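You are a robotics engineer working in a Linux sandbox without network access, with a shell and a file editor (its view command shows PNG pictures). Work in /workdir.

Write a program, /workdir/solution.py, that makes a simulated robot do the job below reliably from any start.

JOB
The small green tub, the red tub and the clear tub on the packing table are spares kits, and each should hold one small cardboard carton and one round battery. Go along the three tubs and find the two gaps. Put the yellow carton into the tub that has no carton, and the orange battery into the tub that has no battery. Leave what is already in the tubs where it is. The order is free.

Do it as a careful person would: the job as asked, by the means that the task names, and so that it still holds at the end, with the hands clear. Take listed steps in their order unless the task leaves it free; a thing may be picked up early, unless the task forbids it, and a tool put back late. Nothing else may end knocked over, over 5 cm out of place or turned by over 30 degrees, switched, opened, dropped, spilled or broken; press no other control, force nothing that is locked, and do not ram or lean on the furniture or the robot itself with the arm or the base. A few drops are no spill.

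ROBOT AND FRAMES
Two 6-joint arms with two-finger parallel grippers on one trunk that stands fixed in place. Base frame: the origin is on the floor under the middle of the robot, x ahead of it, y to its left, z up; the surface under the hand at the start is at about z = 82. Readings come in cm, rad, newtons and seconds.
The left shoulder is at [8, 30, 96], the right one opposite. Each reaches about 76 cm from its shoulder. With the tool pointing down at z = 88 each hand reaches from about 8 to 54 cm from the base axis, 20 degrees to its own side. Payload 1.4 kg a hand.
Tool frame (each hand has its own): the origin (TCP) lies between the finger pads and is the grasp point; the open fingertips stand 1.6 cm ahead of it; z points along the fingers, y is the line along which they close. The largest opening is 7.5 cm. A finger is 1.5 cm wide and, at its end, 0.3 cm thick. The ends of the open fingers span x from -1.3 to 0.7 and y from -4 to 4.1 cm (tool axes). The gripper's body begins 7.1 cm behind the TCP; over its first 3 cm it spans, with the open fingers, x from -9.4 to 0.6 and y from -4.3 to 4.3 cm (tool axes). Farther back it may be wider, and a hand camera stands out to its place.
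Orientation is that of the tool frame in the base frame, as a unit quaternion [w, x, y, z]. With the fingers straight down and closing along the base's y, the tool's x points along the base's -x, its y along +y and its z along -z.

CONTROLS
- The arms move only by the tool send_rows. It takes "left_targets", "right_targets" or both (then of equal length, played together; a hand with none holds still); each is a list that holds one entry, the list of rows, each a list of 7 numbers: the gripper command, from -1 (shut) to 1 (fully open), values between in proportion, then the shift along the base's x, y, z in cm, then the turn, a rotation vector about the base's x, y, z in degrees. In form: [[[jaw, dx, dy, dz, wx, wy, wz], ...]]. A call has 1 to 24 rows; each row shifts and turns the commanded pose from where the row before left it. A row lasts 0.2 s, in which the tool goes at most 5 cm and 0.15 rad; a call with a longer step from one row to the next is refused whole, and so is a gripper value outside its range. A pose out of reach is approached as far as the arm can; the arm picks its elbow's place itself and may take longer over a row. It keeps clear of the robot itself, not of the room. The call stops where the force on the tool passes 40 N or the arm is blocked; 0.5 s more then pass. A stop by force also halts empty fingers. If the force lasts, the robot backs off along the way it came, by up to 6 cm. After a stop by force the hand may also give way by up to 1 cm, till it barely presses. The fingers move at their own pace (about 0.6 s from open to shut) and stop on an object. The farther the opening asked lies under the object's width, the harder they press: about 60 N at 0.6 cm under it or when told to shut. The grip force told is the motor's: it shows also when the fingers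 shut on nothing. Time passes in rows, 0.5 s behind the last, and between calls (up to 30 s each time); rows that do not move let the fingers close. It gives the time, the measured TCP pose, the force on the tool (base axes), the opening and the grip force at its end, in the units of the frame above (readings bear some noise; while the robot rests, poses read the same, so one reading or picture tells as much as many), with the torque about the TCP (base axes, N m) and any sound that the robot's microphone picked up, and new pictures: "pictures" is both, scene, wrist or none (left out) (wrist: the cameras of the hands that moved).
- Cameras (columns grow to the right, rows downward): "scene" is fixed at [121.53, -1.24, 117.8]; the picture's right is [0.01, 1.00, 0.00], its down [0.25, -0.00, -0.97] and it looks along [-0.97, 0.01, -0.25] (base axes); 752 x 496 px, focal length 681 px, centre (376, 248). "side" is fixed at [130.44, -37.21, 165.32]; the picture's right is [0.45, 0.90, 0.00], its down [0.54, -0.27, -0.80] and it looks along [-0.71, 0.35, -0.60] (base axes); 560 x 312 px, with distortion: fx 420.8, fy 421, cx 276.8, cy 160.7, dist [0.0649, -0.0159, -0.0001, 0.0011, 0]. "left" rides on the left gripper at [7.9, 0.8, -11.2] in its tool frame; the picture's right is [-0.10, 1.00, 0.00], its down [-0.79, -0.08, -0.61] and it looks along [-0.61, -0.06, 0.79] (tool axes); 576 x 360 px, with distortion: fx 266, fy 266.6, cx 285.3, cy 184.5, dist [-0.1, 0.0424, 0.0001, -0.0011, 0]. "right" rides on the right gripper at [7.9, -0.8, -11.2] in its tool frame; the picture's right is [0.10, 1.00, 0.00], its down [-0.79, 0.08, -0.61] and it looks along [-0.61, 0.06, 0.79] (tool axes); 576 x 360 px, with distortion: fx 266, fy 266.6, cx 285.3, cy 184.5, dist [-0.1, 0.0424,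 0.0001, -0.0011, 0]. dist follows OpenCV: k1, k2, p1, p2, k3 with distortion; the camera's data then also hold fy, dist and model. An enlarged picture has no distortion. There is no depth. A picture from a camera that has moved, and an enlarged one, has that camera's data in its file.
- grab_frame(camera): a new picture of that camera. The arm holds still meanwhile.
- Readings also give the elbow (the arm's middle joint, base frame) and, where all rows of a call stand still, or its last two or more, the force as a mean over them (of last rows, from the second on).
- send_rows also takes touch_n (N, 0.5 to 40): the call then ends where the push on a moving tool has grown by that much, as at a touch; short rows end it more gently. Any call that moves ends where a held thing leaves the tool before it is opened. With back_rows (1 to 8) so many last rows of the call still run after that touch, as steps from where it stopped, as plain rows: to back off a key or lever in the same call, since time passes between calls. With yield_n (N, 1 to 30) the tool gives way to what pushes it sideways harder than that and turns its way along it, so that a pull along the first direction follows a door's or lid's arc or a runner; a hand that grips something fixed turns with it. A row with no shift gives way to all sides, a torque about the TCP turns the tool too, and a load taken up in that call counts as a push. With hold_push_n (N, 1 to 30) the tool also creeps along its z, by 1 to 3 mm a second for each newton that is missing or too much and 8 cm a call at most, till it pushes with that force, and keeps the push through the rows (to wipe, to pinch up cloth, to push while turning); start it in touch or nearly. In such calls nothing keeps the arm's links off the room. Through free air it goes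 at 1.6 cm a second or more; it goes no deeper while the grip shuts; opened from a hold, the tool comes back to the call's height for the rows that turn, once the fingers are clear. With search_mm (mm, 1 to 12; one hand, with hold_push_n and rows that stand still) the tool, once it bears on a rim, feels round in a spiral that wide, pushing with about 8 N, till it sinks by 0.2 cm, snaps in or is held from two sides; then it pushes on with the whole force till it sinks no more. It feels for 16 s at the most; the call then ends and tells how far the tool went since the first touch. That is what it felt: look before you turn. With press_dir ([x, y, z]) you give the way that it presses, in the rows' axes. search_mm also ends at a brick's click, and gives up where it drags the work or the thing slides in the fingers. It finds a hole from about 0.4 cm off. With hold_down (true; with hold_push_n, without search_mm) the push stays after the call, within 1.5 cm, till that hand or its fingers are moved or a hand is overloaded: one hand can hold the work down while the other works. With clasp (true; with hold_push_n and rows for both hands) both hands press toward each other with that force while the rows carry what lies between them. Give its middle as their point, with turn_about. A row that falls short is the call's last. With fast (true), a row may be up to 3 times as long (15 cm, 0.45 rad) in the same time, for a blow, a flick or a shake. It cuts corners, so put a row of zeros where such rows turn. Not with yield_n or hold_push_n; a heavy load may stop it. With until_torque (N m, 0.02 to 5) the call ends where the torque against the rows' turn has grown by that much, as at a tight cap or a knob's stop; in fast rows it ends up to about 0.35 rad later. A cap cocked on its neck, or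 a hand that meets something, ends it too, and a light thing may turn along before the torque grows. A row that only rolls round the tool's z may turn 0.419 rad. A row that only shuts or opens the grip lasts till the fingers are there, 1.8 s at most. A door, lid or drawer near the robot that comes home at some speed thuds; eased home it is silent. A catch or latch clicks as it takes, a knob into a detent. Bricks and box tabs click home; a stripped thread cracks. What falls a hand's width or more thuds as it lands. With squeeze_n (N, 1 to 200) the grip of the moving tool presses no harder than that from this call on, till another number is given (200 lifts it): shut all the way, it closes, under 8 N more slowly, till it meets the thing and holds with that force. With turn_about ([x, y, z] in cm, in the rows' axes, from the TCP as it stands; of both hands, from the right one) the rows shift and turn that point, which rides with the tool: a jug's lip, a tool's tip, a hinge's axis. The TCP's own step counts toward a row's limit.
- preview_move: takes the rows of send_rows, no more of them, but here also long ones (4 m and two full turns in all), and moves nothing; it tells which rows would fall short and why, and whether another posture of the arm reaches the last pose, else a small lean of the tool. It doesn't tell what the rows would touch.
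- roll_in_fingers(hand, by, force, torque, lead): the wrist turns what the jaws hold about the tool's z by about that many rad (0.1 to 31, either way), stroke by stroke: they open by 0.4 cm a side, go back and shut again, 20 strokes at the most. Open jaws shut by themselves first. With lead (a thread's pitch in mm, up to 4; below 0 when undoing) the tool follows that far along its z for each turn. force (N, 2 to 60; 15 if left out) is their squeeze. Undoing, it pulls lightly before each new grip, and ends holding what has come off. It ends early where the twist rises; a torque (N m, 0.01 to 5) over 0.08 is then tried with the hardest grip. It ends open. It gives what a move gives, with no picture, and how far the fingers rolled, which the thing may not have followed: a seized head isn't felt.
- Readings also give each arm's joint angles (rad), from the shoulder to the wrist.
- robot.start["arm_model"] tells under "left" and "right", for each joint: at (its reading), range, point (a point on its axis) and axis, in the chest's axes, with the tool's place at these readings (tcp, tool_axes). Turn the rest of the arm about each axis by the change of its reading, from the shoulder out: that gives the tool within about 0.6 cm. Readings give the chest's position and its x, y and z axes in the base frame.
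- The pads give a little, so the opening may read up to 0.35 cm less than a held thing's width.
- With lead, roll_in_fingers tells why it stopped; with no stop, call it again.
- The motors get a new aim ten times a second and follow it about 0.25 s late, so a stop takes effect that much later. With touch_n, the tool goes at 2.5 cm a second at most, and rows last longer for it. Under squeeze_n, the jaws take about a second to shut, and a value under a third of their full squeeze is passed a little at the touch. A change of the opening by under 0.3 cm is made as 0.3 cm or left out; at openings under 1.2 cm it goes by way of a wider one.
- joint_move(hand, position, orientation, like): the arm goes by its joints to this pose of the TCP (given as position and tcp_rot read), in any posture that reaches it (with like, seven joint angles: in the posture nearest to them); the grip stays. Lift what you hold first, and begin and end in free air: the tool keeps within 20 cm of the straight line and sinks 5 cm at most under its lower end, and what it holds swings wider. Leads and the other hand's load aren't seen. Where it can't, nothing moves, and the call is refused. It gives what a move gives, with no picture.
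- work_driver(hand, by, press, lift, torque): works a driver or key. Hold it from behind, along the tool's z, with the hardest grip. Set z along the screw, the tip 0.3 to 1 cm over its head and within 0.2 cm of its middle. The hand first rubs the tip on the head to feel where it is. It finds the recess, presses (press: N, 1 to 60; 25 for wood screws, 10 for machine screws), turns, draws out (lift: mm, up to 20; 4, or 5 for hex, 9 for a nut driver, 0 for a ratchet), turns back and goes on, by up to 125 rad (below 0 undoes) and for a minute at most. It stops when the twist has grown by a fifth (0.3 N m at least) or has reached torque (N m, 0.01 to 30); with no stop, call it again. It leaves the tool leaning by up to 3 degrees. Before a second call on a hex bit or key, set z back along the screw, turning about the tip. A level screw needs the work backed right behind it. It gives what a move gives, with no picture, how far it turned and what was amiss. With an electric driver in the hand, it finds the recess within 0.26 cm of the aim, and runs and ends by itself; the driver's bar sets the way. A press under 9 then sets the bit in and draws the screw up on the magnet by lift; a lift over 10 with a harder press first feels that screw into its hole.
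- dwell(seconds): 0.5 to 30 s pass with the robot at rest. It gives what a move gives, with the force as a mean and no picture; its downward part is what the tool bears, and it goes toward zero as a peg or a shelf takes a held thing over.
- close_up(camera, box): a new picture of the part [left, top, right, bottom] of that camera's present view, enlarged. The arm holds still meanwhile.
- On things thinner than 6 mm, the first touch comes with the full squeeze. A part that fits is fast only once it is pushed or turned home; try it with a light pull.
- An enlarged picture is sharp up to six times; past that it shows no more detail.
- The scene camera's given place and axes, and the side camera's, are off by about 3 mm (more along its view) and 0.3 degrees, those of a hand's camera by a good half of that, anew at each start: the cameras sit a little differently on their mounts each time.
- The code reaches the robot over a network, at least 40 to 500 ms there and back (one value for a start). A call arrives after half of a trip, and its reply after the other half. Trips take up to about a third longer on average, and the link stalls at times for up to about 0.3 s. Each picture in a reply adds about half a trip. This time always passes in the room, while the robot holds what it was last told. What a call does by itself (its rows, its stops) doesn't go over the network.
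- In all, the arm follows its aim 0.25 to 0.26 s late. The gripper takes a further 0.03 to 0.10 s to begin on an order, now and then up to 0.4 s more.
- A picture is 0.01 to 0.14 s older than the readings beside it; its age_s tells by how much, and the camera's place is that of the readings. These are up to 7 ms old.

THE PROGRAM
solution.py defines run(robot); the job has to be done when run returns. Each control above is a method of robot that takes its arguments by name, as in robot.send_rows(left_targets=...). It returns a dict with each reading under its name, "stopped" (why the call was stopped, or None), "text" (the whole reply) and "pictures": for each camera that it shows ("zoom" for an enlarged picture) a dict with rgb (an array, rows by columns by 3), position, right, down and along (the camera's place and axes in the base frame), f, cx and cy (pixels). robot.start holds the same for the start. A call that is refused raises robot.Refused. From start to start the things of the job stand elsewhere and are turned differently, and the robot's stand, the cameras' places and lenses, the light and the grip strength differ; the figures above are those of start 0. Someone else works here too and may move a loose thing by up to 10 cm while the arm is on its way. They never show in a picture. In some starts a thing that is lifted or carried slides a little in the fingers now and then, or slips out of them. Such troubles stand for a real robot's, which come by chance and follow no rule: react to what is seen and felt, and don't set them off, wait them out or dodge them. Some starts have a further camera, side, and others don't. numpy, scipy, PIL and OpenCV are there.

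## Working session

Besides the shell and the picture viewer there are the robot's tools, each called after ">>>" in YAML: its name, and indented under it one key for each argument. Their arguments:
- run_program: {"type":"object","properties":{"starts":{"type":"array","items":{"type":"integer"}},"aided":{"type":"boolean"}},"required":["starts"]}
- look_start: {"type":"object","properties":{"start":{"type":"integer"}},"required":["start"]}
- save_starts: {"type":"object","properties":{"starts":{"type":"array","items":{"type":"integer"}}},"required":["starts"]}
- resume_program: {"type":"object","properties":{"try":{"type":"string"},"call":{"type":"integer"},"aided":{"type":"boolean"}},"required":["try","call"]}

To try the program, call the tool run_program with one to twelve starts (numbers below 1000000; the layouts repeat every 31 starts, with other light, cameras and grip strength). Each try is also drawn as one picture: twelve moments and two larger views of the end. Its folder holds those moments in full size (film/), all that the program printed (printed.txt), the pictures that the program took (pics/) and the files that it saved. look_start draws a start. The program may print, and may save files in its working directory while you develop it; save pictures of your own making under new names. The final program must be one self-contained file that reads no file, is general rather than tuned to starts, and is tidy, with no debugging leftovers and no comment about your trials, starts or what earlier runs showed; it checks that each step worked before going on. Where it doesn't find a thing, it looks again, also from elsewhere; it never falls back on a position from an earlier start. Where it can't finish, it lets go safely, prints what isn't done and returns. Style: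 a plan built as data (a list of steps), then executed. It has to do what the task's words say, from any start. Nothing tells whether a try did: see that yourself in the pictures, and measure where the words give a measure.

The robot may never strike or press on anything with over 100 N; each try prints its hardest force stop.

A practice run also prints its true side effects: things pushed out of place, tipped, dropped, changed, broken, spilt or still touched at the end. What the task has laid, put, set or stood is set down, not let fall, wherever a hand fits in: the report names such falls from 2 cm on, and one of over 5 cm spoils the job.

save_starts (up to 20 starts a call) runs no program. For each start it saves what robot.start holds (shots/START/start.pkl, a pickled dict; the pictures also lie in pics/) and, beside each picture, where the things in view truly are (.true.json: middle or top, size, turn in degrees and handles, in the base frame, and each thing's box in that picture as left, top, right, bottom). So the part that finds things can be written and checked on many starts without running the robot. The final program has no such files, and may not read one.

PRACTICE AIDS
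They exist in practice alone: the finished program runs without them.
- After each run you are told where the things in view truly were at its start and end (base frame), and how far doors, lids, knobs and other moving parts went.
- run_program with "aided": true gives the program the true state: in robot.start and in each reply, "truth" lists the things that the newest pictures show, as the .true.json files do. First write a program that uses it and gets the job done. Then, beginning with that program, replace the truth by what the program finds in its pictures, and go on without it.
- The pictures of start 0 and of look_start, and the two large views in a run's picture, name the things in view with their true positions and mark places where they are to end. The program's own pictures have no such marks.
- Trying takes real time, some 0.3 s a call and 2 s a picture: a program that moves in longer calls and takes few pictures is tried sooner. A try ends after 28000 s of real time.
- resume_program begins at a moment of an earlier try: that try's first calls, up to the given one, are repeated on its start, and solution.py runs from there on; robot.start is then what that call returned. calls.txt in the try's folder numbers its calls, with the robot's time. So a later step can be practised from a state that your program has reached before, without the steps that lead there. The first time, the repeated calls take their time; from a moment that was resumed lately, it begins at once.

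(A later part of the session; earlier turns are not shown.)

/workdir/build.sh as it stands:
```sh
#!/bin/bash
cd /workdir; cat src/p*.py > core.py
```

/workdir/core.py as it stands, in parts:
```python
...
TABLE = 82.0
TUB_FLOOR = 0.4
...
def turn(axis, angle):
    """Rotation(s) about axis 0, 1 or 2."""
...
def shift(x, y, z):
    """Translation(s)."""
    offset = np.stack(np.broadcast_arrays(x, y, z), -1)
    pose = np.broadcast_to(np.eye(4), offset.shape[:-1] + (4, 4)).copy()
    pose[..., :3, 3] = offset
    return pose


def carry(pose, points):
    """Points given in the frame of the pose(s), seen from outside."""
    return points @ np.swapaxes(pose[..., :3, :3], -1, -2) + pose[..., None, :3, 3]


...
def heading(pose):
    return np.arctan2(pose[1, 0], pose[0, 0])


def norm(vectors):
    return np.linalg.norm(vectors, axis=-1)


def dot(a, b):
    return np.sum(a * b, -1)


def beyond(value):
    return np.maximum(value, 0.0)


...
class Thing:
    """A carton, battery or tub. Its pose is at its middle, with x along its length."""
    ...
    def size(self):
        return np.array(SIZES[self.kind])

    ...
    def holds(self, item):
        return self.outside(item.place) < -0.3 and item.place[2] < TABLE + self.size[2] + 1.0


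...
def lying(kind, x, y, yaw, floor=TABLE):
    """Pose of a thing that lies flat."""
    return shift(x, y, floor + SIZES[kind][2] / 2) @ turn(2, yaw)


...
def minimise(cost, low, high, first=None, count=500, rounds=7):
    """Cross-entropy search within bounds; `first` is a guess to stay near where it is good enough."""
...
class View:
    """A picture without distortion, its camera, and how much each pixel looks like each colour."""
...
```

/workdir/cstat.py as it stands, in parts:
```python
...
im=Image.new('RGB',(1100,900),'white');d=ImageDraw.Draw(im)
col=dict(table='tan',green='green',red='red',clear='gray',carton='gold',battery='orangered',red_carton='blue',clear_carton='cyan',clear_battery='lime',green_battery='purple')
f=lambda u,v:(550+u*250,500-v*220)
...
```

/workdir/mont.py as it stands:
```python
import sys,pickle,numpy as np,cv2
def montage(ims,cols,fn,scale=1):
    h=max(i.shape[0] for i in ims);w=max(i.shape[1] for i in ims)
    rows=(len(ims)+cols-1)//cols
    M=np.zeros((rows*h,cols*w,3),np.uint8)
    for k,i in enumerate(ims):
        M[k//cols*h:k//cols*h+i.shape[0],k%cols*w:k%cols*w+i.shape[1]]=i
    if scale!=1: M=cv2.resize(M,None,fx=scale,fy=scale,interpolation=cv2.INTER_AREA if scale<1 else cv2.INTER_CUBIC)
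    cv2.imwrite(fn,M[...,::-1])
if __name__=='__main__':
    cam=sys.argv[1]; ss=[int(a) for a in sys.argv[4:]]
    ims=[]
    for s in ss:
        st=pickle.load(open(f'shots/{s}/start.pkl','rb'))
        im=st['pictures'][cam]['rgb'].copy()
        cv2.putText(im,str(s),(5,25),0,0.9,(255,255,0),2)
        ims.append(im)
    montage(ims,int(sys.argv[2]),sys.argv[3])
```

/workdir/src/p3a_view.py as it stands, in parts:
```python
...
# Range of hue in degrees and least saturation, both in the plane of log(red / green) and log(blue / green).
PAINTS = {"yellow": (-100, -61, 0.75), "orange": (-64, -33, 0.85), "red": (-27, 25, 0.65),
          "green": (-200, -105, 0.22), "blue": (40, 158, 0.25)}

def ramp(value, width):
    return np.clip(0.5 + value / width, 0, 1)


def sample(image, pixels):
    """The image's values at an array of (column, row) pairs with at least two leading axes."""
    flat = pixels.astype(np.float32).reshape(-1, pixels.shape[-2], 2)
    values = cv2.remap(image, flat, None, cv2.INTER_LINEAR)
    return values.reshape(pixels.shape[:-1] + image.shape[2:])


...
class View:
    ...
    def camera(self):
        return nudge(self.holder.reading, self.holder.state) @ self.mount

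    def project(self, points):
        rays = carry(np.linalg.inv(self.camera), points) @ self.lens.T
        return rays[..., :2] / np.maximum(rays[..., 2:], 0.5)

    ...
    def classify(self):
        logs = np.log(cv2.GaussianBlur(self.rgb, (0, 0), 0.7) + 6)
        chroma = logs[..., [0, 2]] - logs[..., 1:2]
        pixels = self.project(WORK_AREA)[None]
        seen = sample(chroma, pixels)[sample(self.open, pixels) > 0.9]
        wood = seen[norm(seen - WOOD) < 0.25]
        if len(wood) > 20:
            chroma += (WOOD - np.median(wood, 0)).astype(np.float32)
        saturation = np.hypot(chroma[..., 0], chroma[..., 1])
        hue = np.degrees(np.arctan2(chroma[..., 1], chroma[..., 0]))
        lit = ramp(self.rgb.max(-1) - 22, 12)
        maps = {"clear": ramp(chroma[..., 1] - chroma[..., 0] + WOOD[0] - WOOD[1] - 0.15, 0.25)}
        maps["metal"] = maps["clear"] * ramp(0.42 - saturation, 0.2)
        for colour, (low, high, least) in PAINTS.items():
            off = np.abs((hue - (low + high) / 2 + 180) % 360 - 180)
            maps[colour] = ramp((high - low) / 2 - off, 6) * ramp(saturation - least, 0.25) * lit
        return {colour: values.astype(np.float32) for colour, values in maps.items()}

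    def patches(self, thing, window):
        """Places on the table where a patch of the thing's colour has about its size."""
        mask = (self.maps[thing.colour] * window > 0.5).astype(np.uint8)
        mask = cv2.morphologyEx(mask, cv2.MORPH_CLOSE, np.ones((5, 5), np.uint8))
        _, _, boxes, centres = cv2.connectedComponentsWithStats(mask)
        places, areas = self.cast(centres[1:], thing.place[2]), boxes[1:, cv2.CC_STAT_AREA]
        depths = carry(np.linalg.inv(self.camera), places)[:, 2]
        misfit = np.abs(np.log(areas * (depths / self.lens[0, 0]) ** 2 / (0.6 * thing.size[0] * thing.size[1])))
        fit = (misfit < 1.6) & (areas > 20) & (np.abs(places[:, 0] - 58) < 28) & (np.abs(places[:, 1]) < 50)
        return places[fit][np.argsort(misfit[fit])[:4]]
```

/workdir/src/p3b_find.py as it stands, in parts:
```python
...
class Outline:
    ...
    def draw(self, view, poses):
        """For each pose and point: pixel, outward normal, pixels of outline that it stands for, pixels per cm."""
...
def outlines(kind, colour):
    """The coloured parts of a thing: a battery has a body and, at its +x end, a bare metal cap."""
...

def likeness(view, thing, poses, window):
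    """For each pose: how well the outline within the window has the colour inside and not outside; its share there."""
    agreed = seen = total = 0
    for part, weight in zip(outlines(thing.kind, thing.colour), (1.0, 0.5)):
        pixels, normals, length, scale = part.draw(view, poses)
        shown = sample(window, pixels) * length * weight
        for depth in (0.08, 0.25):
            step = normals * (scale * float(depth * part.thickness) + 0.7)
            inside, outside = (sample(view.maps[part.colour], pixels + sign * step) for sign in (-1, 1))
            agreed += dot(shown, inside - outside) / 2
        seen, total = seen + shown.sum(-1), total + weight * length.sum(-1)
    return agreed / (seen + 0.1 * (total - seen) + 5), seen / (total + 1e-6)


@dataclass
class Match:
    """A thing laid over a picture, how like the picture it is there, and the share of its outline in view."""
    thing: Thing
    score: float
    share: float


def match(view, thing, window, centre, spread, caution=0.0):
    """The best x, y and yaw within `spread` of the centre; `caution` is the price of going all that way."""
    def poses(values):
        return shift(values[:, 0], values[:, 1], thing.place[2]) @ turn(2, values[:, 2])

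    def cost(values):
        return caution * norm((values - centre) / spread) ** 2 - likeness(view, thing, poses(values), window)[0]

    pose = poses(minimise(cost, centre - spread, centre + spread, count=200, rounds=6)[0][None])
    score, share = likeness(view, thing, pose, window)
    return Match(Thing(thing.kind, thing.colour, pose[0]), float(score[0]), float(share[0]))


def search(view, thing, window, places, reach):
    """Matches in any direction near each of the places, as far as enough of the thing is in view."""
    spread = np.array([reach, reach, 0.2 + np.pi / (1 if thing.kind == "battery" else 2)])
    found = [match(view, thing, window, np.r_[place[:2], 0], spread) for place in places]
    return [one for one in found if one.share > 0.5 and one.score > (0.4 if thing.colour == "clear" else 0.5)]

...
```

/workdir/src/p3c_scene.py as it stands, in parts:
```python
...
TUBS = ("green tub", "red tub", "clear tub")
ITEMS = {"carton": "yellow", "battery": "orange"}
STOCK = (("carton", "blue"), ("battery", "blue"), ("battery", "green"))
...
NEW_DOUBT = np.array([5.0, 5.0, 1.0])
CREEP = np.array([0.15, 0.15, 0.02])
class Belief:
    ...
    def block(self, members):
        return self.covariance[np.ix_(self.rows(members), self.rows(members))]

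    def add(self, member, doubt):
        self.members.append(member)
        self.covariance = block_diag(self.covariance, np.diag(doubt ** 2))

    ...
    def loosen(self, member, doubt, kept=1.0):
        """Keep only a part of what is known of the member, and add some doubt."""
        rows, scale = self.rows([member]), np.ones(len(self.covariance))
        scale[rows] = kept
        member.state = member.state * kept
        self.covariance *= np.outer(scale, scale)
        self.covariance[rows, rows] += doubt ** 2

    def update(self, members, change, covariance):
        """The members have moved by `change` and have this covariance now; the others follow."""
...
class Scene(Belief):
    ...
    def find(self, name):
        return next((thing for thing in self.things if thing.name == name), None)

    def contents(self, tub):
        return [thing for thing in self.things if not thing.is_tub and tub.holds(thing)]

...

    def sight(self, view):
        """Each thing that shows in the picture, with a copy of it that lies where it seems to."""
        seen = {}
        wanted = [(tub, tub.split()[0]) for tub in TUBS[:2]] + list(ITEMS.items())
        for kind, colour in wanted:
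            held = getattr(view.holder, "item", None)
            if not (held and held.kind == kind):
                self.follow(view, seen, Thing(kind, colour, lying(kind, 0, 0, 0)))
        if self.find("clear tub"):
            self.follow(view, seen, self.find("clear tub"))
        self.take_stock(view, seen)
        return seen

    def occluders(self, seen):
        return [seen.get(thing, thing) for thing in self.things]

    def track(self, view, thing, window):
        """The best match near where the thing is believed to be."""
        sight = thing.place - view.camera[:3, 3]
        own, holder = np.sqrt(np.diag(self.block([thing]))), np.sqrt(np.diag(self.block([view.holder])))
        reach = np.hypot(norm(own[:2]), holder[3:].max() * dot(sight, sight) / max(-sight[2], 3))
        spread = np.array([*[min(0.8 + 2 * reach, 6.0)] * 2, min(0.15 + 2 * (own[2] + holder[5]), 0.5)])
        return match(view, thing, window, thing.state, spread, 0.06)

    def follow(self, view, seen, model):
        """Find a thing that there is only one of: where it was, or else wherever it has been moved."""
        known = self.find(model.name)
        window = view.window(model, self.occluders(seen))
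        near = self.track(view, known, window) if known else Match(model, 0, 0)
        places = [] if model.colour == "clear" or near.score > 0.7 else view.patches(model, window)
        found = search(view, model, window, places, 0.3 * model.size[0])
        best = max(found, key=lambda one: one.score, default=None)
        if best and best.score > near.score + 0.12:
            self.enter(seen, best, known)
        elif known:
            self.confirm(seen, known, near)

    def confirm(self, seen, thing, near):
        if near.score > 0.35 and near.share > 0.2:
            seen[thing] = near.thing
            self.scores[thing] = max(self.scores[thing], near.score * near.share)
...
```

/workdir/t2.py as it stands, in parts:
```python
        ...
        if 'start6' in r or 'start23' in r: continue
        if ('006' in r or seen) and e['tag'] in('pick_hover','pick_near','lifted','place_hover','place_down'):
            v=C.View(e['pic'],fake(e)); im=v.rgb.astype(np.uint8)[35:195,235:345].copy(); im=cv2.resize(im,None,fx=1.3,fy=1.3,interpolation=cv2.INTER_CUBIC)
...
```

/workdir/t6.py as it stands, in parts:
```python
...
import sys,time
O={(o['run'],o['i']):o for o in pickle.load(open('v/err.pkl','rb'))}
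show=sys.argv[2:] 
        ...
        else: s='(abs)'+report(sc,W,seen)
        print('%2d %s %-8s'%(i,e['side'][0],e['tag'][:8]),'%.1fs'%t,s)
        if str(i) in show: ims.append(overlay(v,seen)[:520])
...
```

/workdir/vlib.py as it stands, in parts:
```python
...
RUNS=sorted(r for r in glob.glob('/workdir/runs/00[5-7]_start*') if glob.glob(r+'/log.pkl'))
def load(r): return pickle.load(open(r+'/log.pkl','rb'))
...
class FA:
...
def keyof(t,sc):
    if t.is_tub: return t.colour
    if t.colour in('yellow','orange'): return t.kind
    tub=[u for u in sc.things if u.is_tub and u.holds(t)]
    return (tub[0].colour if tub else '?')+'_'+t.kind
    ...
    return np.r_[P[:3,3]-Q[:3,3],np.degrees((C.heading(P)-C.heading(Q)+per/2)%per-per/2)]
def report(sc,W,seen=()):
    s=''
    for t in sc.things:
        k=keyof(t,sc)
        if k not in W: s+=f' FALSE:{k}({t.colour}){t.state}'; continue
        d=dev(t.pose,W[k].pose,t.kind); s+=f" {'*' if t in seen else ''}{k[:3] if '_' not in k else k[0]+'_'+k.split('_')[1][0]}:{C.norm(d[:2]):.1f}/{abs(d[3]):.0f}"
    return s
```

View /workdir/v/a.png

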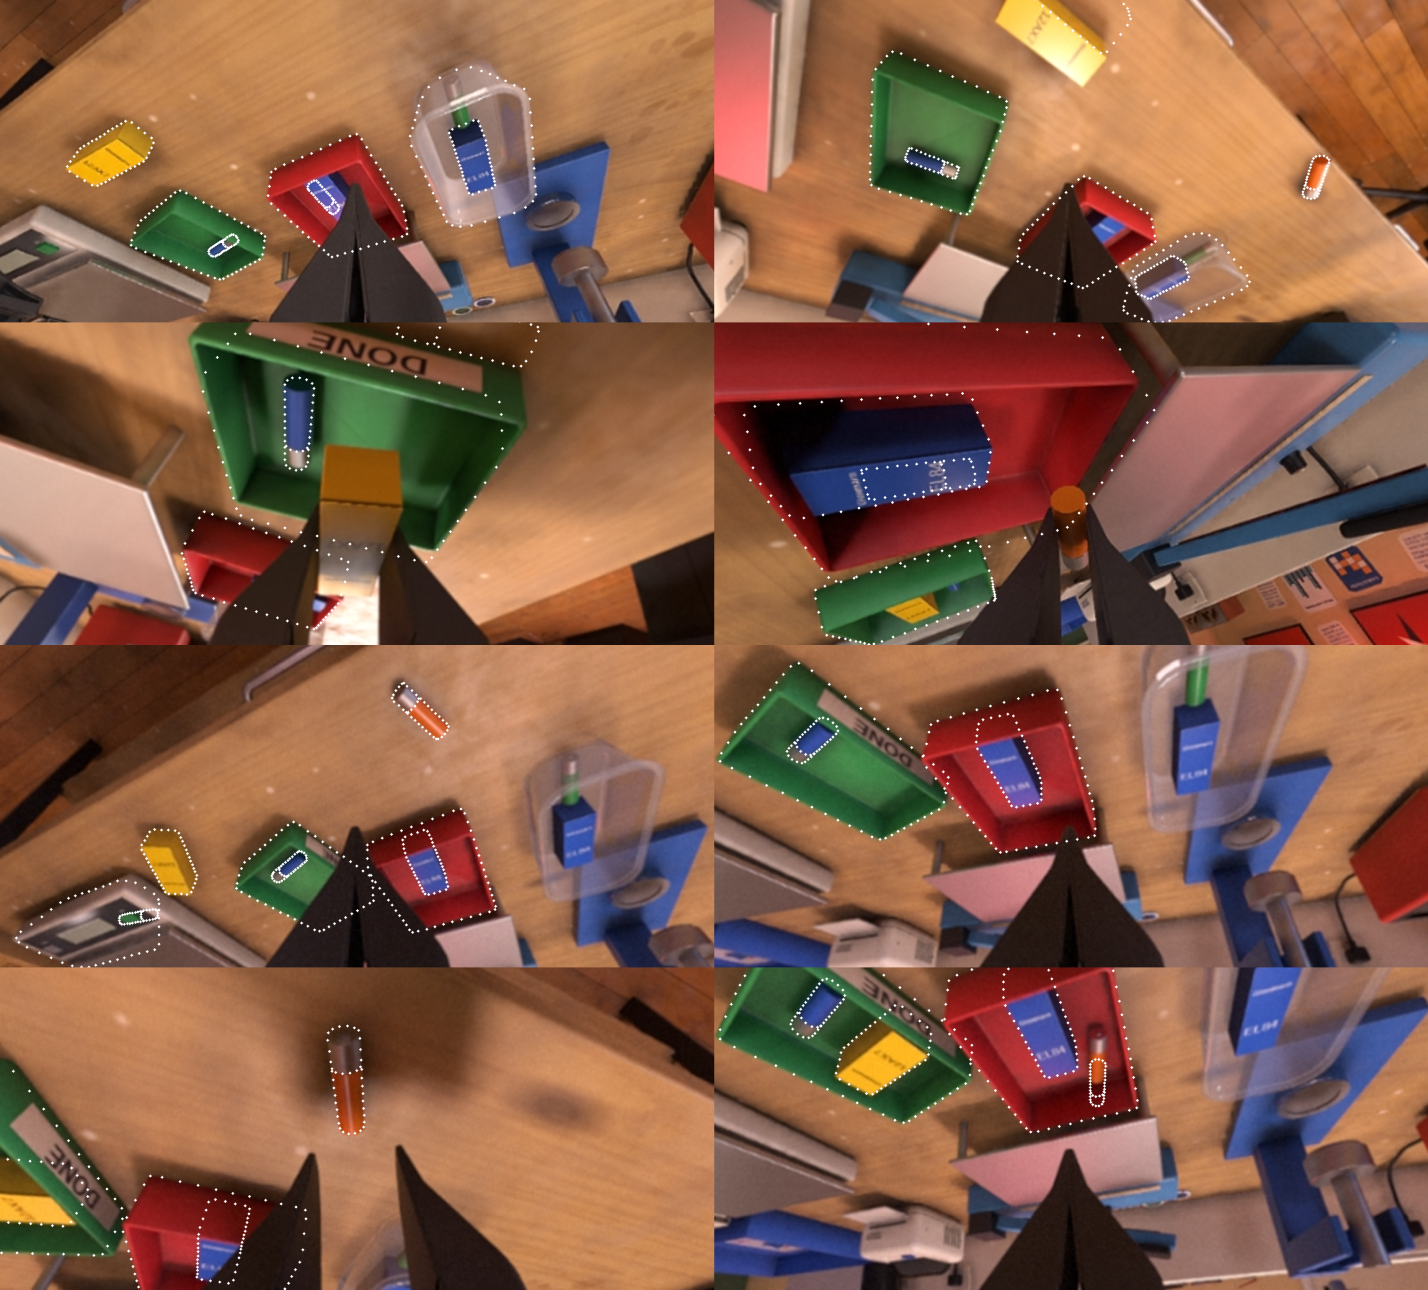

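```bash
cd /workdir; python - <<'E'
s=open('src/p3a_view.py').read()
a=s.index("PAINTS =");b=s.index("def ramp")
s=s[:a]+'''PAINTS = (("yellow", -100, -63, 0.75), ("yellow", -102, -72, 0.35), ("orange", -66, -33, 0.85),
          ("red", -27, 25, 0.65), ("green", -200, -105, 0.22), ("blue", 40, 158, 0.25))


'''+s[b:]
a=s.index("        for colour, (low, high, least) in PAINTS.items():");b=s.index("    def patches")
s=s[:a]+'''        for colour, low, high, least in PAINTS:
            off = np.abs((hue - (low + high) / 2 + 180) % 360 - 180)
            painted = ramp((high - low) / 2 - off, 6) * ramp(saturation - least, 0.25) * lit
            maps[colour] = np.maximum(maps.get(colour, 0), painted)
        return {colour: cv2.morphologyEx(values.astype(np.float32), cv2.MORPH_CLOSE, np.ones((4, 4), np.uint8)[1:, 1:])
                for colour, values in maps.items()}

'''.replace("np.ones((4, 4), np.uint8)[1:, 1:]","np.ones((3, 3), np.uint8)")+s[b:]
open('src/p3a_view.py','w').write(s)
s=open('src/p3b_find.py').read()
s=s[:s.index("def likeness")]
s+='''def likeness(view, thing, poses, window):
    """For each pose: how well the outline within the window has the colour inside and not outside; its share there."""
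    agreed = seen = total = 0
    for part, weight in zip(outlines(thing.kind, thing.colour), (1.0, 0.6)):
        pixels, normals, length, scale = part.draw(view, poses)
        shown = sample(window, pixels) * length * weight
        for depth in (0.04, 0.15, 0.35):
            step = normals * (scale * float(depth * part.thickness) + 1.0)
            inside, outside = (sample(view.maps[part.colour], pixels + sign * step) for sign in (-1, 1))
            agreed += dot(shown, inside - outside) / 3
        seen, total = seen + shown.sum(-1), total + weight * length.sum(-1)
    return agreed / (seen + 0.1 * (total - seen) + 5), seen / (total + 1e-6)


@dataclass
class Match:
    """A thing laid over a picture, how like the picture it is there, and the share of its outline in view."""
    thing: Thing
    score: float = 0.0
    share: float = 0.0


def best_match(view, thing, window, poses, spread, caution):
    """The best of poses(offsets) for offsets within `spread`; `caution` is the price of going all that way."""
    def cost(offsets):
        return (offsets / spread) ** 2 @ caution - likeness(view, thing, poses(offsets), window)[0]

    pose = poses(minimise(cost, -spread, spread, count=200, rounds=8)[0][None])
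    score, share = likeness(view, thing, pose, window)
    return Match(Thing(thing.kind, thing.colour, pose[0]), float(score[0]), float(share[0]))


def match(view, thing, window, centre, spread, caution=0.0):
    """The best match near an x, y and yaw; it may seem a little nearer or farther than the table lets it be."""
    eye = view.camera[:3, 3]

    def poses(offsets):
        x, y, yaw = (centre + offsets[:, :3]).T
        places = np.c_[x, y, 0 * x + thing.place[2]]
        return shift(*(eye + (places - eye) * (1 + offsets[:, 3:])).T) @ turn(2, yaw)

    return best_match(view, thing, window, poses, np.r_[spread, 0.1], np.r_[[caution] * 3, 0.04])


def search(view, thing, window, places, reach):
    """Matches in any direction near each of the places, as far as enough of the thing is in view."""
    spread = np.array([reach, reach, 0.2 + np.pi / (1 if thing.kind == "battery" else 2)])
    found = [match(view, thing, window, np.r_[place[:2], 0], spread) for place in places]
    return [one for one in found if one.share > 0.55 and one.score > (0.4 if thing.colour == "clear" else 0.5)]


def on_table(view, thing, height):
    """Where a thing that seems to lie so would lie with its middle at the given height."""
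    eye = view.camera[:3, 3]
    place = eye + (thing.place - eye) * (eye[2] - height) / max(eye[2] - thing.place[2], 1.0)
    return Thing(thing.kind, thing.colour, shift(*place[:2], height) @ turn(2, heading(thing.pose)))


def edge_targets(view, thing, window, leeway):
    """Points of the thing's outline, their normals, where the picture shows them, and how clearly."""
    found = []
    for part in outlines(thing.kind, thing.colour):
        pixels, normals, length, scale = (value[0] for value in part.draw(view, thing.pose[None]))
        reach = round(float(np.clip(leeway * np.median(scale) * min(part.thickness, 4), 3, 25)))
        offsets = np.arange(-reach - 3, reach + 3.1, 0.5)
        inner = offsets[6:-6]
        lines = pixels[:, None] + normals[:, None] * offsets[:, None]
        paint, rgb, shown = (sample(image, lines) for image in (view.maps[part.colour], view.rgb, window))
        drop = (paint[:, :-12] + paint[:, 2:-10] - paint[:, 10:-2] - paint[:, 12:]) / 2
        drop *= np.minimum(shown[:, :-12], shown[:, 12:]) * (1 - 0.4 * (inner / reach) ** 2)
        contrast = rgb[:, :-12] - rgb[:, 12:]
        slope = beyond(dot(rgb[:, 5:-7] - rgb[:, 7:-5], contrast)) / (norm(contrast) + 5)
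        near = np.exp(-((inner - inner[drop.argmax(1), None]) / 2.5) ** 2)
        share = (slope * near * beyond(drop)) ** 2 + 1e-9
        targets = pixels + normals * (share @ inner / share.sum(1))[:, None]
        trust = 0.3 if part.colour in ("clear", "metal") else 0.5 if thing.kind == "battery" else 0.8
        weight = trust * np.sqrt(np.minimum(length / 12, 1)) * ramp(drop.max(1) - 0.45, 0.5)
        found.append([column[weight > 0.02] for column in (part.points, normals, targets, weight)])
    return [np.concatenate(column) for column in zip(*found)]


def refine(view, sightings, arrange, mean, covariance):
    """Fit outlines to the picture's edges under a Gaussian prior; `arrange` poses things and camera by the values.

    `sightings` gives for each thing a copy that lies where it seems to, and its window.
    """
    whiten, values = np.linalg.inv(np.linalg.cholesky(covariance)), mean
    for leeway, softness in ((0.2, 6.0), (0.15, 2.0), (0.05, 1.0)):
        edges = {thing: edge_targets(view, copy if values is mean else thing, window, leeway)
                 for thing, (copy, window) in sightings.items()}

        def residuals(trial):
            arrange(trial)
            misses = [weight * np.arcsinh(dot(view.project(carry(thing.pose, points)) - targets, normals) / softness)
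                      for thing, (points, normals, targets, weight) in edges.items()]
            return np.concatenate([softness * np.concatenate(misses), whiten @ (trial - mean)])

        result = least_squares(residuals, values, x_scale=np.sqrt(np.diag(covariance)), max_nfev=10)
        values = result.x
        arrange(values)
    return values, np.linalg.inv(result.jac.T @ result.jac)


def find_in_hand(view, arm):
    """How the item lies in the fingers, where it may have slid and swung; None if the picture does not tell."""
    tool, item = arm.tool, arm.item
    middle = shift(*arm.held[:3, 3])

    def held(values):
        x, y, z, swing = np.moveaxis(values, -1, 0)
        return shift(x, y, z) @ middle @ turn(1, swing) @ np.linalg.inv(middle) @ arm.held

    spread = np.array([0.3 * item.size[0], 0.3, 0.3 * item.size[0], 0.9])
    found = best_match(view, item, view.open, lambda values: tool @ held(values), spread, np.full(4, 0.08))
    if found.score < 0.4:
        return None

    def arrange(values):
        item.pose = tool @ held(values)

    refine(view, {item: (found.thing, view.open)}, arrange, np.zeros(4), np.diag(spread / 2.5) ** 2)
    return np.linalg.inv(tool) @ item.pose


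'''
open('src/p3b_find.py','w').write(s)
s=open('src/p3c_scene.py').read()
s=s[:s.index("    def sight")]
s+='''    def sight(self, view):
        """Each thing that shows in the picture, with a copy of it that lies where it seems to."""
        seen = {}
        for kind, colour in [(tub, tub.split()[0]) for tub in TUBS[:2]] + list(ITEMS.items()):
            if not (view.holder.item and view.holder.item.kind == kind):
                self.follow(view, seen, Thing(kind, colour, lying(kind, 0, 0, 0)))
        for thing in self.things:
            if thing.colour == "clear" or (thing.kind, thing.colour) in STOCK:
                self.confirm(seen, thing, self.track(view, seen, thing))
        self.take_stock(view, seen)
        return seen

    def window(self, view, seen, thing):
        return view.window(thing, [seen.get(other, other) for other in self.things])

    def track(self, view, seen, thing):
        """The best match near where the thing is believed to be."""
        sight = thing.place - view.camera[:3, 3]
        own, arm = np.sqrt(np.diag(self.block([thing]))), np.sqrt(np.diag(self.block([view.holder])))
        reach = np.hypot(norm(own[:2]), arm[3:].max() * dot(sight, sight) / max(-sight[2], 3))
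        spread = np.array([*[min(0.8 + 2 * reach, 6.0)] * 2, min(0.15 + 2 * (own[2] + arm[5]), 0.5)])
        return match(view, thing, self.window(view, seen, thing), thing.state, spread, 0.08)

    def follow(self, view, seen, model):
        """Find a thing that there is only one of: where it was, or else wherever it has been moved."""
        known, window = self.find(model.name), self.window(view, seen, model)
        near = self.track(view, seen, known) if known else Match(model)
        places = view.patches(model, window) if near.score < 0.7 else []
        if known and near.share < 0.7:
            places = [place for place in places if norm(place - known.place) < 14]
        best = max(search(view, model, window, places, 0.3 * model.size[0]), key=lambda one: one.score, default=None)
        if best and best.score > near.score + 0.12:
            self.enter(view, seen, best, [known] if known else [])
        elif known:
            self.confirm(seen, known, near)

    def confirm(self, seen, thing, near):
        if near.score > 0.4 and near.share > 0.2:
            seen[thing] = near.thing
            self.scores[thing] = max(self.scores[thing], near.score * near.share ** 0.5)
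        elif near.score < 0.2 and near.share > 0.7:
            self.drop(thing)

    def enter(self, view, seen, found, replaced):
        for old in replaced:
            self.drop(old)
            seen.pop(old, None)
        thing = on_table(view, found.thing, TABLE + found.thing.size[2] / 2)
        self.add(thing, NEW_DOUBT)
        seen[thing], self.scores[thing] = found.thing, found.score * found.share ** 0.5

    def take_stock(self, view, seen):
        """Find cartons and batteries that lie in the tubs, and the clear tub by what lies in it."""
        found = []
        for kind, colour in STOCK:
            model = Thing(kind, colour, lying(kind, 0, 0, 0, TABLE + TUB_FLOOR))
            window = self.window(view, seen, model)
            settled = [thing for thing in seen if thing.colour == colour and self.scores[thing] > 0.7]
            places = [place for place in view.patches(model, window) if all(t.outside(place) > 1 for t in settled)]
            found += search(view, model, window, places, 0.3 * model.size[0])
        for one in sorted(found, key=lambda one: -one.score):
            lain = on_table(view, one.thing, TABLE + TUB_FLOOR + one.thing.size[2] / 2)
            if not any(tub.holds(lain) for tub in self.things if tub.is_tub):
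                self.find_clear_tub(view, seen, lain, one.score)
            for tub in self.things:
                if tub.is_tub and tub.holds(lain) and tub.colour != lain.colour:
                    rivals = [thing for thing in self.contents(tub) if thing.kind == lain.kind
                              or min(thing.outside(lain.place), lain.outside(thing.place)) < 0.3]
                    rivals = [thing for thing in rivals if thing.colour not in ITEMS.values()]
                    if all(thing not in seen or self.scores[thing] < one.score * one.share ** 0.5 - 0.05
                           for thing in rivals):
                        self.enter(view, seen, one, rivals)

    def find_clear_tub(self, view, seen, content, content_score):
        model, known = Thing("clear tub", "clear", lying("clear tub", 0, 0, 0)), self.find("clear tub")
        old = [known, *self.contents(known)] if known else []
        for tub in search(view, model, self.window(view, seen, model), [content.place], 4.5):
            if tub.thing.holds(content) and tub.score + content_score > sum(self.scores[thing] for thing in old):
                self.enter(view, seen, tub, old)

    def fit(self, view, seen):
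        """Refine the things seen and the camera together."""
        for thing in self.things:
            self.loosen(thing, CREEP)
        if seen:
            members = [view.holder, *seen]
            sightings = {thing: (copy, self.window(view, seen, thing)) for thing, copy in seen.items()}
            mean = np.concatenate([member.state for member in members])

            def arrange(values):
                view.holder.state = values[:6].copy()
                for thing, state in zip(seen, values[6:].reshape(-1, 3)):
                    thing.state = state

            values, covariance = refine(view, sightings, arrange, mean, self.block(members))
            self.update(members, values - mean, covariance)
        for thing in self.things:
            if not thing.is_tub:
                inside = any(tub.holds(thing) for tub in self.things if tub.is_tub)
                thing.pose = lying(thing.kind, *thing.state, TABLE + TUB_FLOOR * inside)
        return list(seen)


'''
open('src/p3c_scene.py','w').write(s)
E
./build.sh; python - <<'E'
s=open('/workdir/t6.py').read()
s=s.replace("def report","def _r").replace("print('%2d %s","s+=' '+' '.join('%s%.2f'%(keyof(x,sc)[:3],sc.scores[x]) for x in sc.things) if e['tag']=='survey' and 0 else ''\n        print('%2d %s")
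open('/workdir/t6.py','w').write(s)
E
python t6.py 4,6,8 | cut -c1-170
```

```text
/workdir/runs/007_start1
 2 l survey   1.8s dz+0.5 rot1.6 *gre:0.6/0 *red:0.3/1 *car:1.1/1 *bat:0.1/0 *r_c:0.4/1 *g_b:1.0/3
 3 l survey   1.2s dz+0.3 rot1.2 *gre:0.4/0 *red:0.2/0 car:0.9/2 bat:0.1/0 *r_c:0.2/1 *g_b:0.5/1 *cle:0.1/0 *c_b:0.8/1
 4 r survey   1.9s (abs) *gre:0.3/1 *red:0.2/1 *car:0.7/1 *bat:0.4/0 *r_c:0.3/0 *g_b:0.5/2 *cle:0.6/1
 5 r survey   0.6s dz-0.2 rot0.9 *gre:0.2/0 *red:0.0/0 car:0.5/0 *bat:0.4/1 *r_c:0.3/1 *g_b:0.3/1 *cle:0.5/0
 6 l pick_hov 0.8s dz+0.3 rot1.4 *gre:0.6/1 red:0.7/0 *car:0.3/1 bat:0.5/1 r_c:0.8/1 g_b:0.7/1 cle:0.8/0
 7 l pick_nea 0.4s dz+0.2 rot1.4 *gre:0.6/1 red:0.7/0 *car:0.3/1 bat:0.5/1 r_c:0.8/1 g_b:0.8/1 cle:0.8/0
 9 l lifted   0.6s (abs) *gre:0.2/1 red:0.1/0 bat:0.4/0 r_c:0.2/1 *g_b:0.4/2 *cle:54.0/50 *c_b:55.8/121
10 l place_ho 0.5s dz-0.0 rot1.7 *gre:0.1/0 red:0.1/1 bat:0.5/1 r_c:0.3/1 *g_b:0.2/1 *cle:53.9/51 c_b:55.7/122
11 l place_ne 0.5s dz-0.0 rot1.1 *gre:0.2/1 red:0.1/1 bat:0.4/1 r_c:0.2/1 *g_b:0.3/1 *cle:54.0/49 c_b:55.8/122
13 l released 0.6s (abs) *gre:0.2/1 red:0.1/0 bat:0.4/0 r_c:0.2/1 *g_b:0.4/1 *cle:53.9/45 *c_b:55.8/121
14 l check    0.9s dz+0.7 rot1.9 *gre:1.1/0 *red:0.2/0 bat:0.1/1 *r_c:0.2/0 *g_b:0.9/0 *cle:54.2/46 *c_b:56.0/124 *car:1.7/2
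15 l pick_hov 1.7s dz+0.4 rot1.9 *gre:3.0/0 *red:0.1/1 *bat:0.4/1 *r_c:0.2/1 g_b:1.7/1 cle:55.1/45 c_b:56.9/123 *car:2.6/5
16 l pick_nea 0.7s dz+0.1 rot1.8 gre:2.8/0 *red:0.5/1 *bat:0.7/2 r_c:0.6/1 g_b:1.5/2 cle:55.0/45 c_b:56.8/123 car:2.3/5
18 l lifted   0.7s dz+0.5 rot1.9 *gre:2.9/0 *red:0.1/1 *r_c:0.1/1 g_b:1.8/1 cle:55.2/46 c_b:57.0/124 *car:3.1/5
19 l place_ho 0.5s dz+0.1 rot1.1 gre:3.0/1 *red:0.2/0 *r_c:0.1/0 g_b:1.7/1 cle:55.1/46 c_b:56.9/124 car:3.1/5
20 l place_ne 0.6s dz+0.1 rot0.8 gre:3.0/0 *red:0.3/0 *r_c:0.1/0 g_b:1.8/1 cle:55.1/46 c_b:56.9/124 car:3.2/5
22 l released 0.5s (abs) gre:2.3/0 *red:0.7/1 *r_c:0.7/0 g_b:1.1/1 cle:54.5/45 c_b:56.3/123 car:2.4/5
23 l check    1.3s dz+0.1 rot2.1 *gre:0.7/0 *red:0.1/0 *r_c:0.1/1 *g_b:0.6/0 cle:54.3/47 c_b:56.0/125 *car:1.8/2 *bat:3.3/180
/workdir/runs/007_start20
 2 l survey   2.2s dz+0.1 rot0.9 *gre:0.4/0 *red:0.2/0 *car:0.2/0 *cle:0.1/0 *c_c:0.4/0 *g_b:1.0/1 FALSE:red_battery(blue)[60.27  2.92  0.02]
 3 l survey   0.8s dz-0.0 rot1.5 *gre:0.5/0 *red:0.1/0 car:0.4/0 *cle:0.4/1 *c_c:0.0/0 *g_b:0.8/1 FALSE:red_battery(blue)[60.13  2.91  0.03] *r_c:0.6/0
 4 r survey   1.9s dz+0.3 rot0.7 *gre:0.3/0 *red:0.3/0 *car:0.1/1 *cle:0.5/1 *c_c:0.6/0 *g_b:0.6/0 FALSE:red_battery(blue)[60.23  3.27  0.02] r_c:0.5/0 *bat:0.2/3
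 5 r survey   0.8s dz+0.3 rot0.9 *gre:0.3/0 *red:0.4/0 car:0.1/0 *cle:0.7/0 c_c:0.6/0 *g_b:0.5/0 FALSE:red_battery(blue)[60.17  3.37  0.03] *r_c:0.4/1 bat:0.3/3
 6 r pick_hov 0.9s dz+0.0 rot1.4 *gre:0.3/1 *red:0.5/0 *cle:0.7/0 *c_c:0.8/0 *g_b:0.5/0 FALSE:red_battery(blue)[60.28  3.43  0.02] *r_c:0.6/0 bat:0.3/3 *car:0.1/0
 7 r pick_hov 0.8s dz+0.1 rot1.2 gre:0.3/1 *red:0.5/1 cle:0.7/0 *c_c:0.8/0 g_b:0.5/0 FALSE:red_battery(blue)[60.28  3.38  0.02] *r_c:0.5/0 bat:0.3/3 *car:0.1/0
 8 r pick_nea 0.6s dz+0.0 rot1.0 gre:0.3/1 *red:0.4/0 cle:0.7/0 c_c:0.7/0 g_b:0.5/0 FALSE:red_battery(blue)[60.26  3.36  0.02] r_c:0.5/1 bat:0.3/3 *car:0.1/0
10 r lifted   0.6s dz+0.1 rot1.0 gre:0.2/1 *red:0.4/1 cle:0.6/0 *c_c:0.6/0 g_b:0.4/0 FALSE:red_battery(blue)[60.19  3.34  0.02] *r_c:0.3/1 bat:0.3/3
11 r place_ho 0.7s dz-0.1 rot1.1 *gre:0.1/1 *red:0.4/0 cle:0.7/0 *c_c:0.6/0 *g_b:0.1/2 FALSE:red_battery(blue)[59.98  3.37  0.03] r_c:0.3/1 bat:0.5/3
12 r place_ne 0.6s dz-0.0 rot0.8 *gre:0.0/1 *red:0.4/1 cle:0.8/0 c_c:0.7/0 *g_b:0.2/1 FALSE:red_battery(blue)[59.95  3.44  0.03] r_c:0.4/1 bat:0.6/3
14 r released 0.9s (abs) *gre:0.2/2 *red:0.7/1 cle:0.9/0 *c_c:1.0/1 *g_b:0.3/2 FALSE:red_battery(blue)[60.28  3.62  0.01] r_c:0.6/0 bat:0.7/2 *car:0.3/2
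15 r check    0.9s dz-0.0 rot1.0 *gre:0.1/1 *red:0.3/0 *cle:0.8/0 *c_c:0.6/0 *g_b:0.0/1 FALSE:red_battery(blue)[60.03  3.36  0.02] *r_c:0.4/0 bat:0.4/3 *car:0.1/1
16 l pick_hov 0.8s (abs) gre:0.3/1 *red:0.7/1 *cle:1.0/2 *c_c:1.0/1 g_b:0.4/1 FALSE:red_battery(blue)[60.27  3.69  0.02] r_c:0.8/0 *bat:0.6/0 car:0.3/1
17 l pick_nea 0.7s (abs) gre:0.3/1 *red:0.8/0 *cle:0.9/2 c_c:1.0/1 g_b:0.4/1 FALSE:red_battery(blue)[60.27  3.69  0.02] r_c:0.8/0 *bat:0.7/0 car:0.3/1
19 l lifted   0.6s dz+0.2 rot0.8 gre:0.4/1 *red:0.4/1 *cle:0.2/2 c_c:0.6/1 g_b:0.4/1 FALSE:red_battery(blue)[60.35  3.09  0.02] r_c:0.3/0 car:0.5/1
20 l place_ho 0.9s dz-0.0 rot0.4 *gre:0.2/0 *red:0.1/0 cle:0.7/2 c_c:0.5/1 g_b:0.0/1 FALSE:red_battery(blue)[59.24  6.06  0.  ] *r_c:0.0/0 *car:0.2/1
21 l place_ne 0.6s dz-0.0 rot0.4 *gre:0.1/0 *red:0.0/0 cle:0.7/2 c_c:0.5/2 g_b:0.1/1 FALSE:red_battery(blue)[59.26  6.05  0.  ] *r_c:0.0/0 car:0.2/0
23 l released 0.7s (abs) *gre:0.4/1 *red:0.7/0 cle:0.7/3 c_c:1.0/1 g_b:0.4/1 FALSE:red_battery(blue)[59.67  6.4  -0.01] *r_c:0.7/1 car:0.4/1 *bat:1.0/0
24 l check    1.0s dz-0.0 rot0.8 *gre:0.2/0 *red:0.0/0 cle:0.9/2 c_c:0.5/2 *g_b:0.1/1 FALSE:red_battery(blue)[59.08  5.82 -0.  ] *r_c:0.1/1 *car:0.2/0 *bat:0.4/0
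/workdir/runs/007_start28
 2 l survey   2.1s dz+0.1 rot0.4 *gre:0.3/0 *red:0.1/1 *car:0.0/0 *bat:0.2/3 *g_b:0.6/1 *cle:55.2/84 *c_b:54.1/98
 3 l survey   0.9s dz+0.1 rot1.2 *gre:0.7/1 *red:0.2/1 *car:0.4/0 bat:0.2/2 *g_b:0.7/2 *r_c:0.7/0 *cle:0.3/1 *c_b:0.8/0
 4 r survey   1.6s dz-0.0 rot0.7 *gre:0.2/1 *red:0.3/0 *car:0.3/1 *bat:0.4/4 *g_b:0.1/0 r_c:0.5/1 *cle:0.4/0 *c_b:10.0/170
 5 r survey   0.9s dz+0.2 rot1.0 *gre:0.2/1 *red:0.5/0 *car:0.2/0 *bat:0.3/2 *g_b:0.4/0 *r_c:0.6/0 *cle:0.6/1 *c_b:10.0/177
 6 l pick_hov 0.6s dz+0.1 rot0.8 *gre:0.4/0 *red:0.1/0 *car:0.0/0 bat:0.2/2 g_b:0.3/0 *r_c:0.1/1 cle:0.3/0 c_b:9.7/176
 7 l pick_nea 0.7s dz+0.1 rot0.8 *gre:0.5/1 *red:0.1/0 *car:0.1/0 bat:0.2/2 g_b:0.4/0 r_c:0.1/1 cle:0.3/0 c_b:9.7/176
 9 l lifted   0.6s dz+0.1 rot0.8 *gre:0.5/0 *red:0.0/0 bat:0.3/2 g_b:0.3/0 *r_c:0.1/1 cle:0.4/0 c_b:9.6/176
10 l place_ho 0.5s dz-0.0 rot0.7 *gre:0.0/0 red:0.5/0 bat:0.6/2 *g_b:0.2/0 r_c:0.5/1 cle:0.8/1 c_b:9.7/177
11 l place_ne 0.5s dz-0.1 rot0.6 *gre:0.1/0 red:0.5/0 bat:0.6/2 *g_b:0.2/0 r_c:0.5/1 cle:0.8/0 c_b:9.8/176
13 l released 0.5s (abs) *gre:0.4/0 red:0.5/0 bat:0.4/3 *g_b:0.5/0 r_c:0.4/1 cle:0.4/0 c_b:10.2/176
14 l check    0.5s dz-0.1 rot0.4 *gre:0.1/1 *red:0.2/0 bat:0.4/3 *g_b:0.1/0 r_c:0.2/2 cle:0.3/0 c_b:9.9/176
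15 l pick_hov 0.9s dz+0.0 rot0.5 *gre:0.1/1 *red:0.1/0 *bat:0.3/2 g_b:0.1/0 *r_c:0.3/2 *cle:0.2/1 FALSE:?_battery(blue)[68.62 29.27 -0.08]
16 l pick_nea 0.9s dz+0.1 rot0.5 *gre:0.1/0 *red:0.1/0 *bat:0.3/2 g_b:0.1/0 *r_c:0.3/2 *cle:0.1/1 FALSE:?_battery(blue)[68.63 29.26 -0.08]
18 l lifted   0.7s dz+0.1 rot0.4 *gre:0.2/0 *red:0.2/0 g_b:0.2/0 *r_c:0.3/1 *cle:0.2/1 FALSE:?_battery(blue)[68.56 29.19 -0.07]
19 l place_ho 0.4s dz+0.1 rot0.3 gre:0.4/0 *red:0.2/0 g_b:0.3/0 *r_c:0.1/0 cle:0.1/1 c_b:9.9/176
20 l place_ne 0.4s dz+0.0 rot0.7 gre:0.3/0 *red:0.2/0 g_b:0.1/0 *r_c:0.0/1 cle:0.1/1 c_b:10.0/176
22 l released 0.4s (abs) gre:0.5/0 *red:0.5/0 g_b:0.6/0 *r_c:0.4/0 cle:0.3/0 c_b:10.2/176
23 l check    0.6s dz+0.2 rot0.4 *gre:0.3/0 *red:0.1/0 *g_b:0.2/1 *r_c:0.1/1 cle:0.1/1 c_b:10.0/176 *bat:3.5/179
```

```bash
cd /workdir; cat > t7.py <<'E'
from vlib import *
import collections
O=pickle.load(open('v/err.pkl','rb')); O=[o for o in O if o['sd'][:3].max()<.25 and not o['tag'].startswith(('lift','place'))]
logs={r:load(r) for r in RUNS};S=collections.defaultdict(list);ims=[]
for o in O:
    e=logs[o['run']][o['i']]; a=FA(e['reading']);a.opening=e['opening'];a.state=o['err']; v=C.View(e['pic'],a);W=e['W']
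    for k,t in W.items():
        if k=='green_battery': continue
        w=v.window(t,W.values()); m=C.match(v,t,w,t.state,np.array([.5,.5,.06]))
        if m.share>.6:
            S[k].append(m.score)
            if k in('clear_carton','clear_battery','battery','clear') and m.score<.45 and o['tag'] in('survey','check','pick_hover'):
                c=v.project(t.place[None])[0].astype(int); x0,y0=np.clip(c[0]-60,0,456),np.clip(c[1]-50,0,260)
                col=t.colour; b=np.dstack([v.maps[col],v.maps[col],v.maps['metal' if t.kind=='battery' else col]])*255
                im=np.vstack([v.rgb[y0:y0+100,x0:x0+120],b[y0:y0+100,x0:x0+120]]).astype(np.uint8); cv2.putText(im,f'{k[:7]} {m.score:.2f}',(0,110),0,.4,(255,0,0)); ims.append(im)
for k,x in S.items(): print(k,len(x),np.percentile(x,[0,10,25,50,90]))
print(len(ims)); montage(ims[::max(1,len(ims)//27)][:27],9,'v/a.png',1.3)
E
python t7.py
```

```text
green 50 [0.74 0.8  0.85 0.91 0.98]
red 97 [0.   0.87 0.92 0.95 0.98]
clear 46 [0.22 0.54 0.58 0.67 0.78]
carton 53 [0.66 0.89 0.94 0.96 0.99]
battery 89 [0.07 0.33 0.57 0.74 0.85]
clear_battery 58 [-0.    0.05  0.08  0.11  0.37]
clear_carton 45 [0.04 0.36 0.39 0.51 0.92]
red_carton 42 [0.36 0.61 0.71 0.89 0.95]
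59
```

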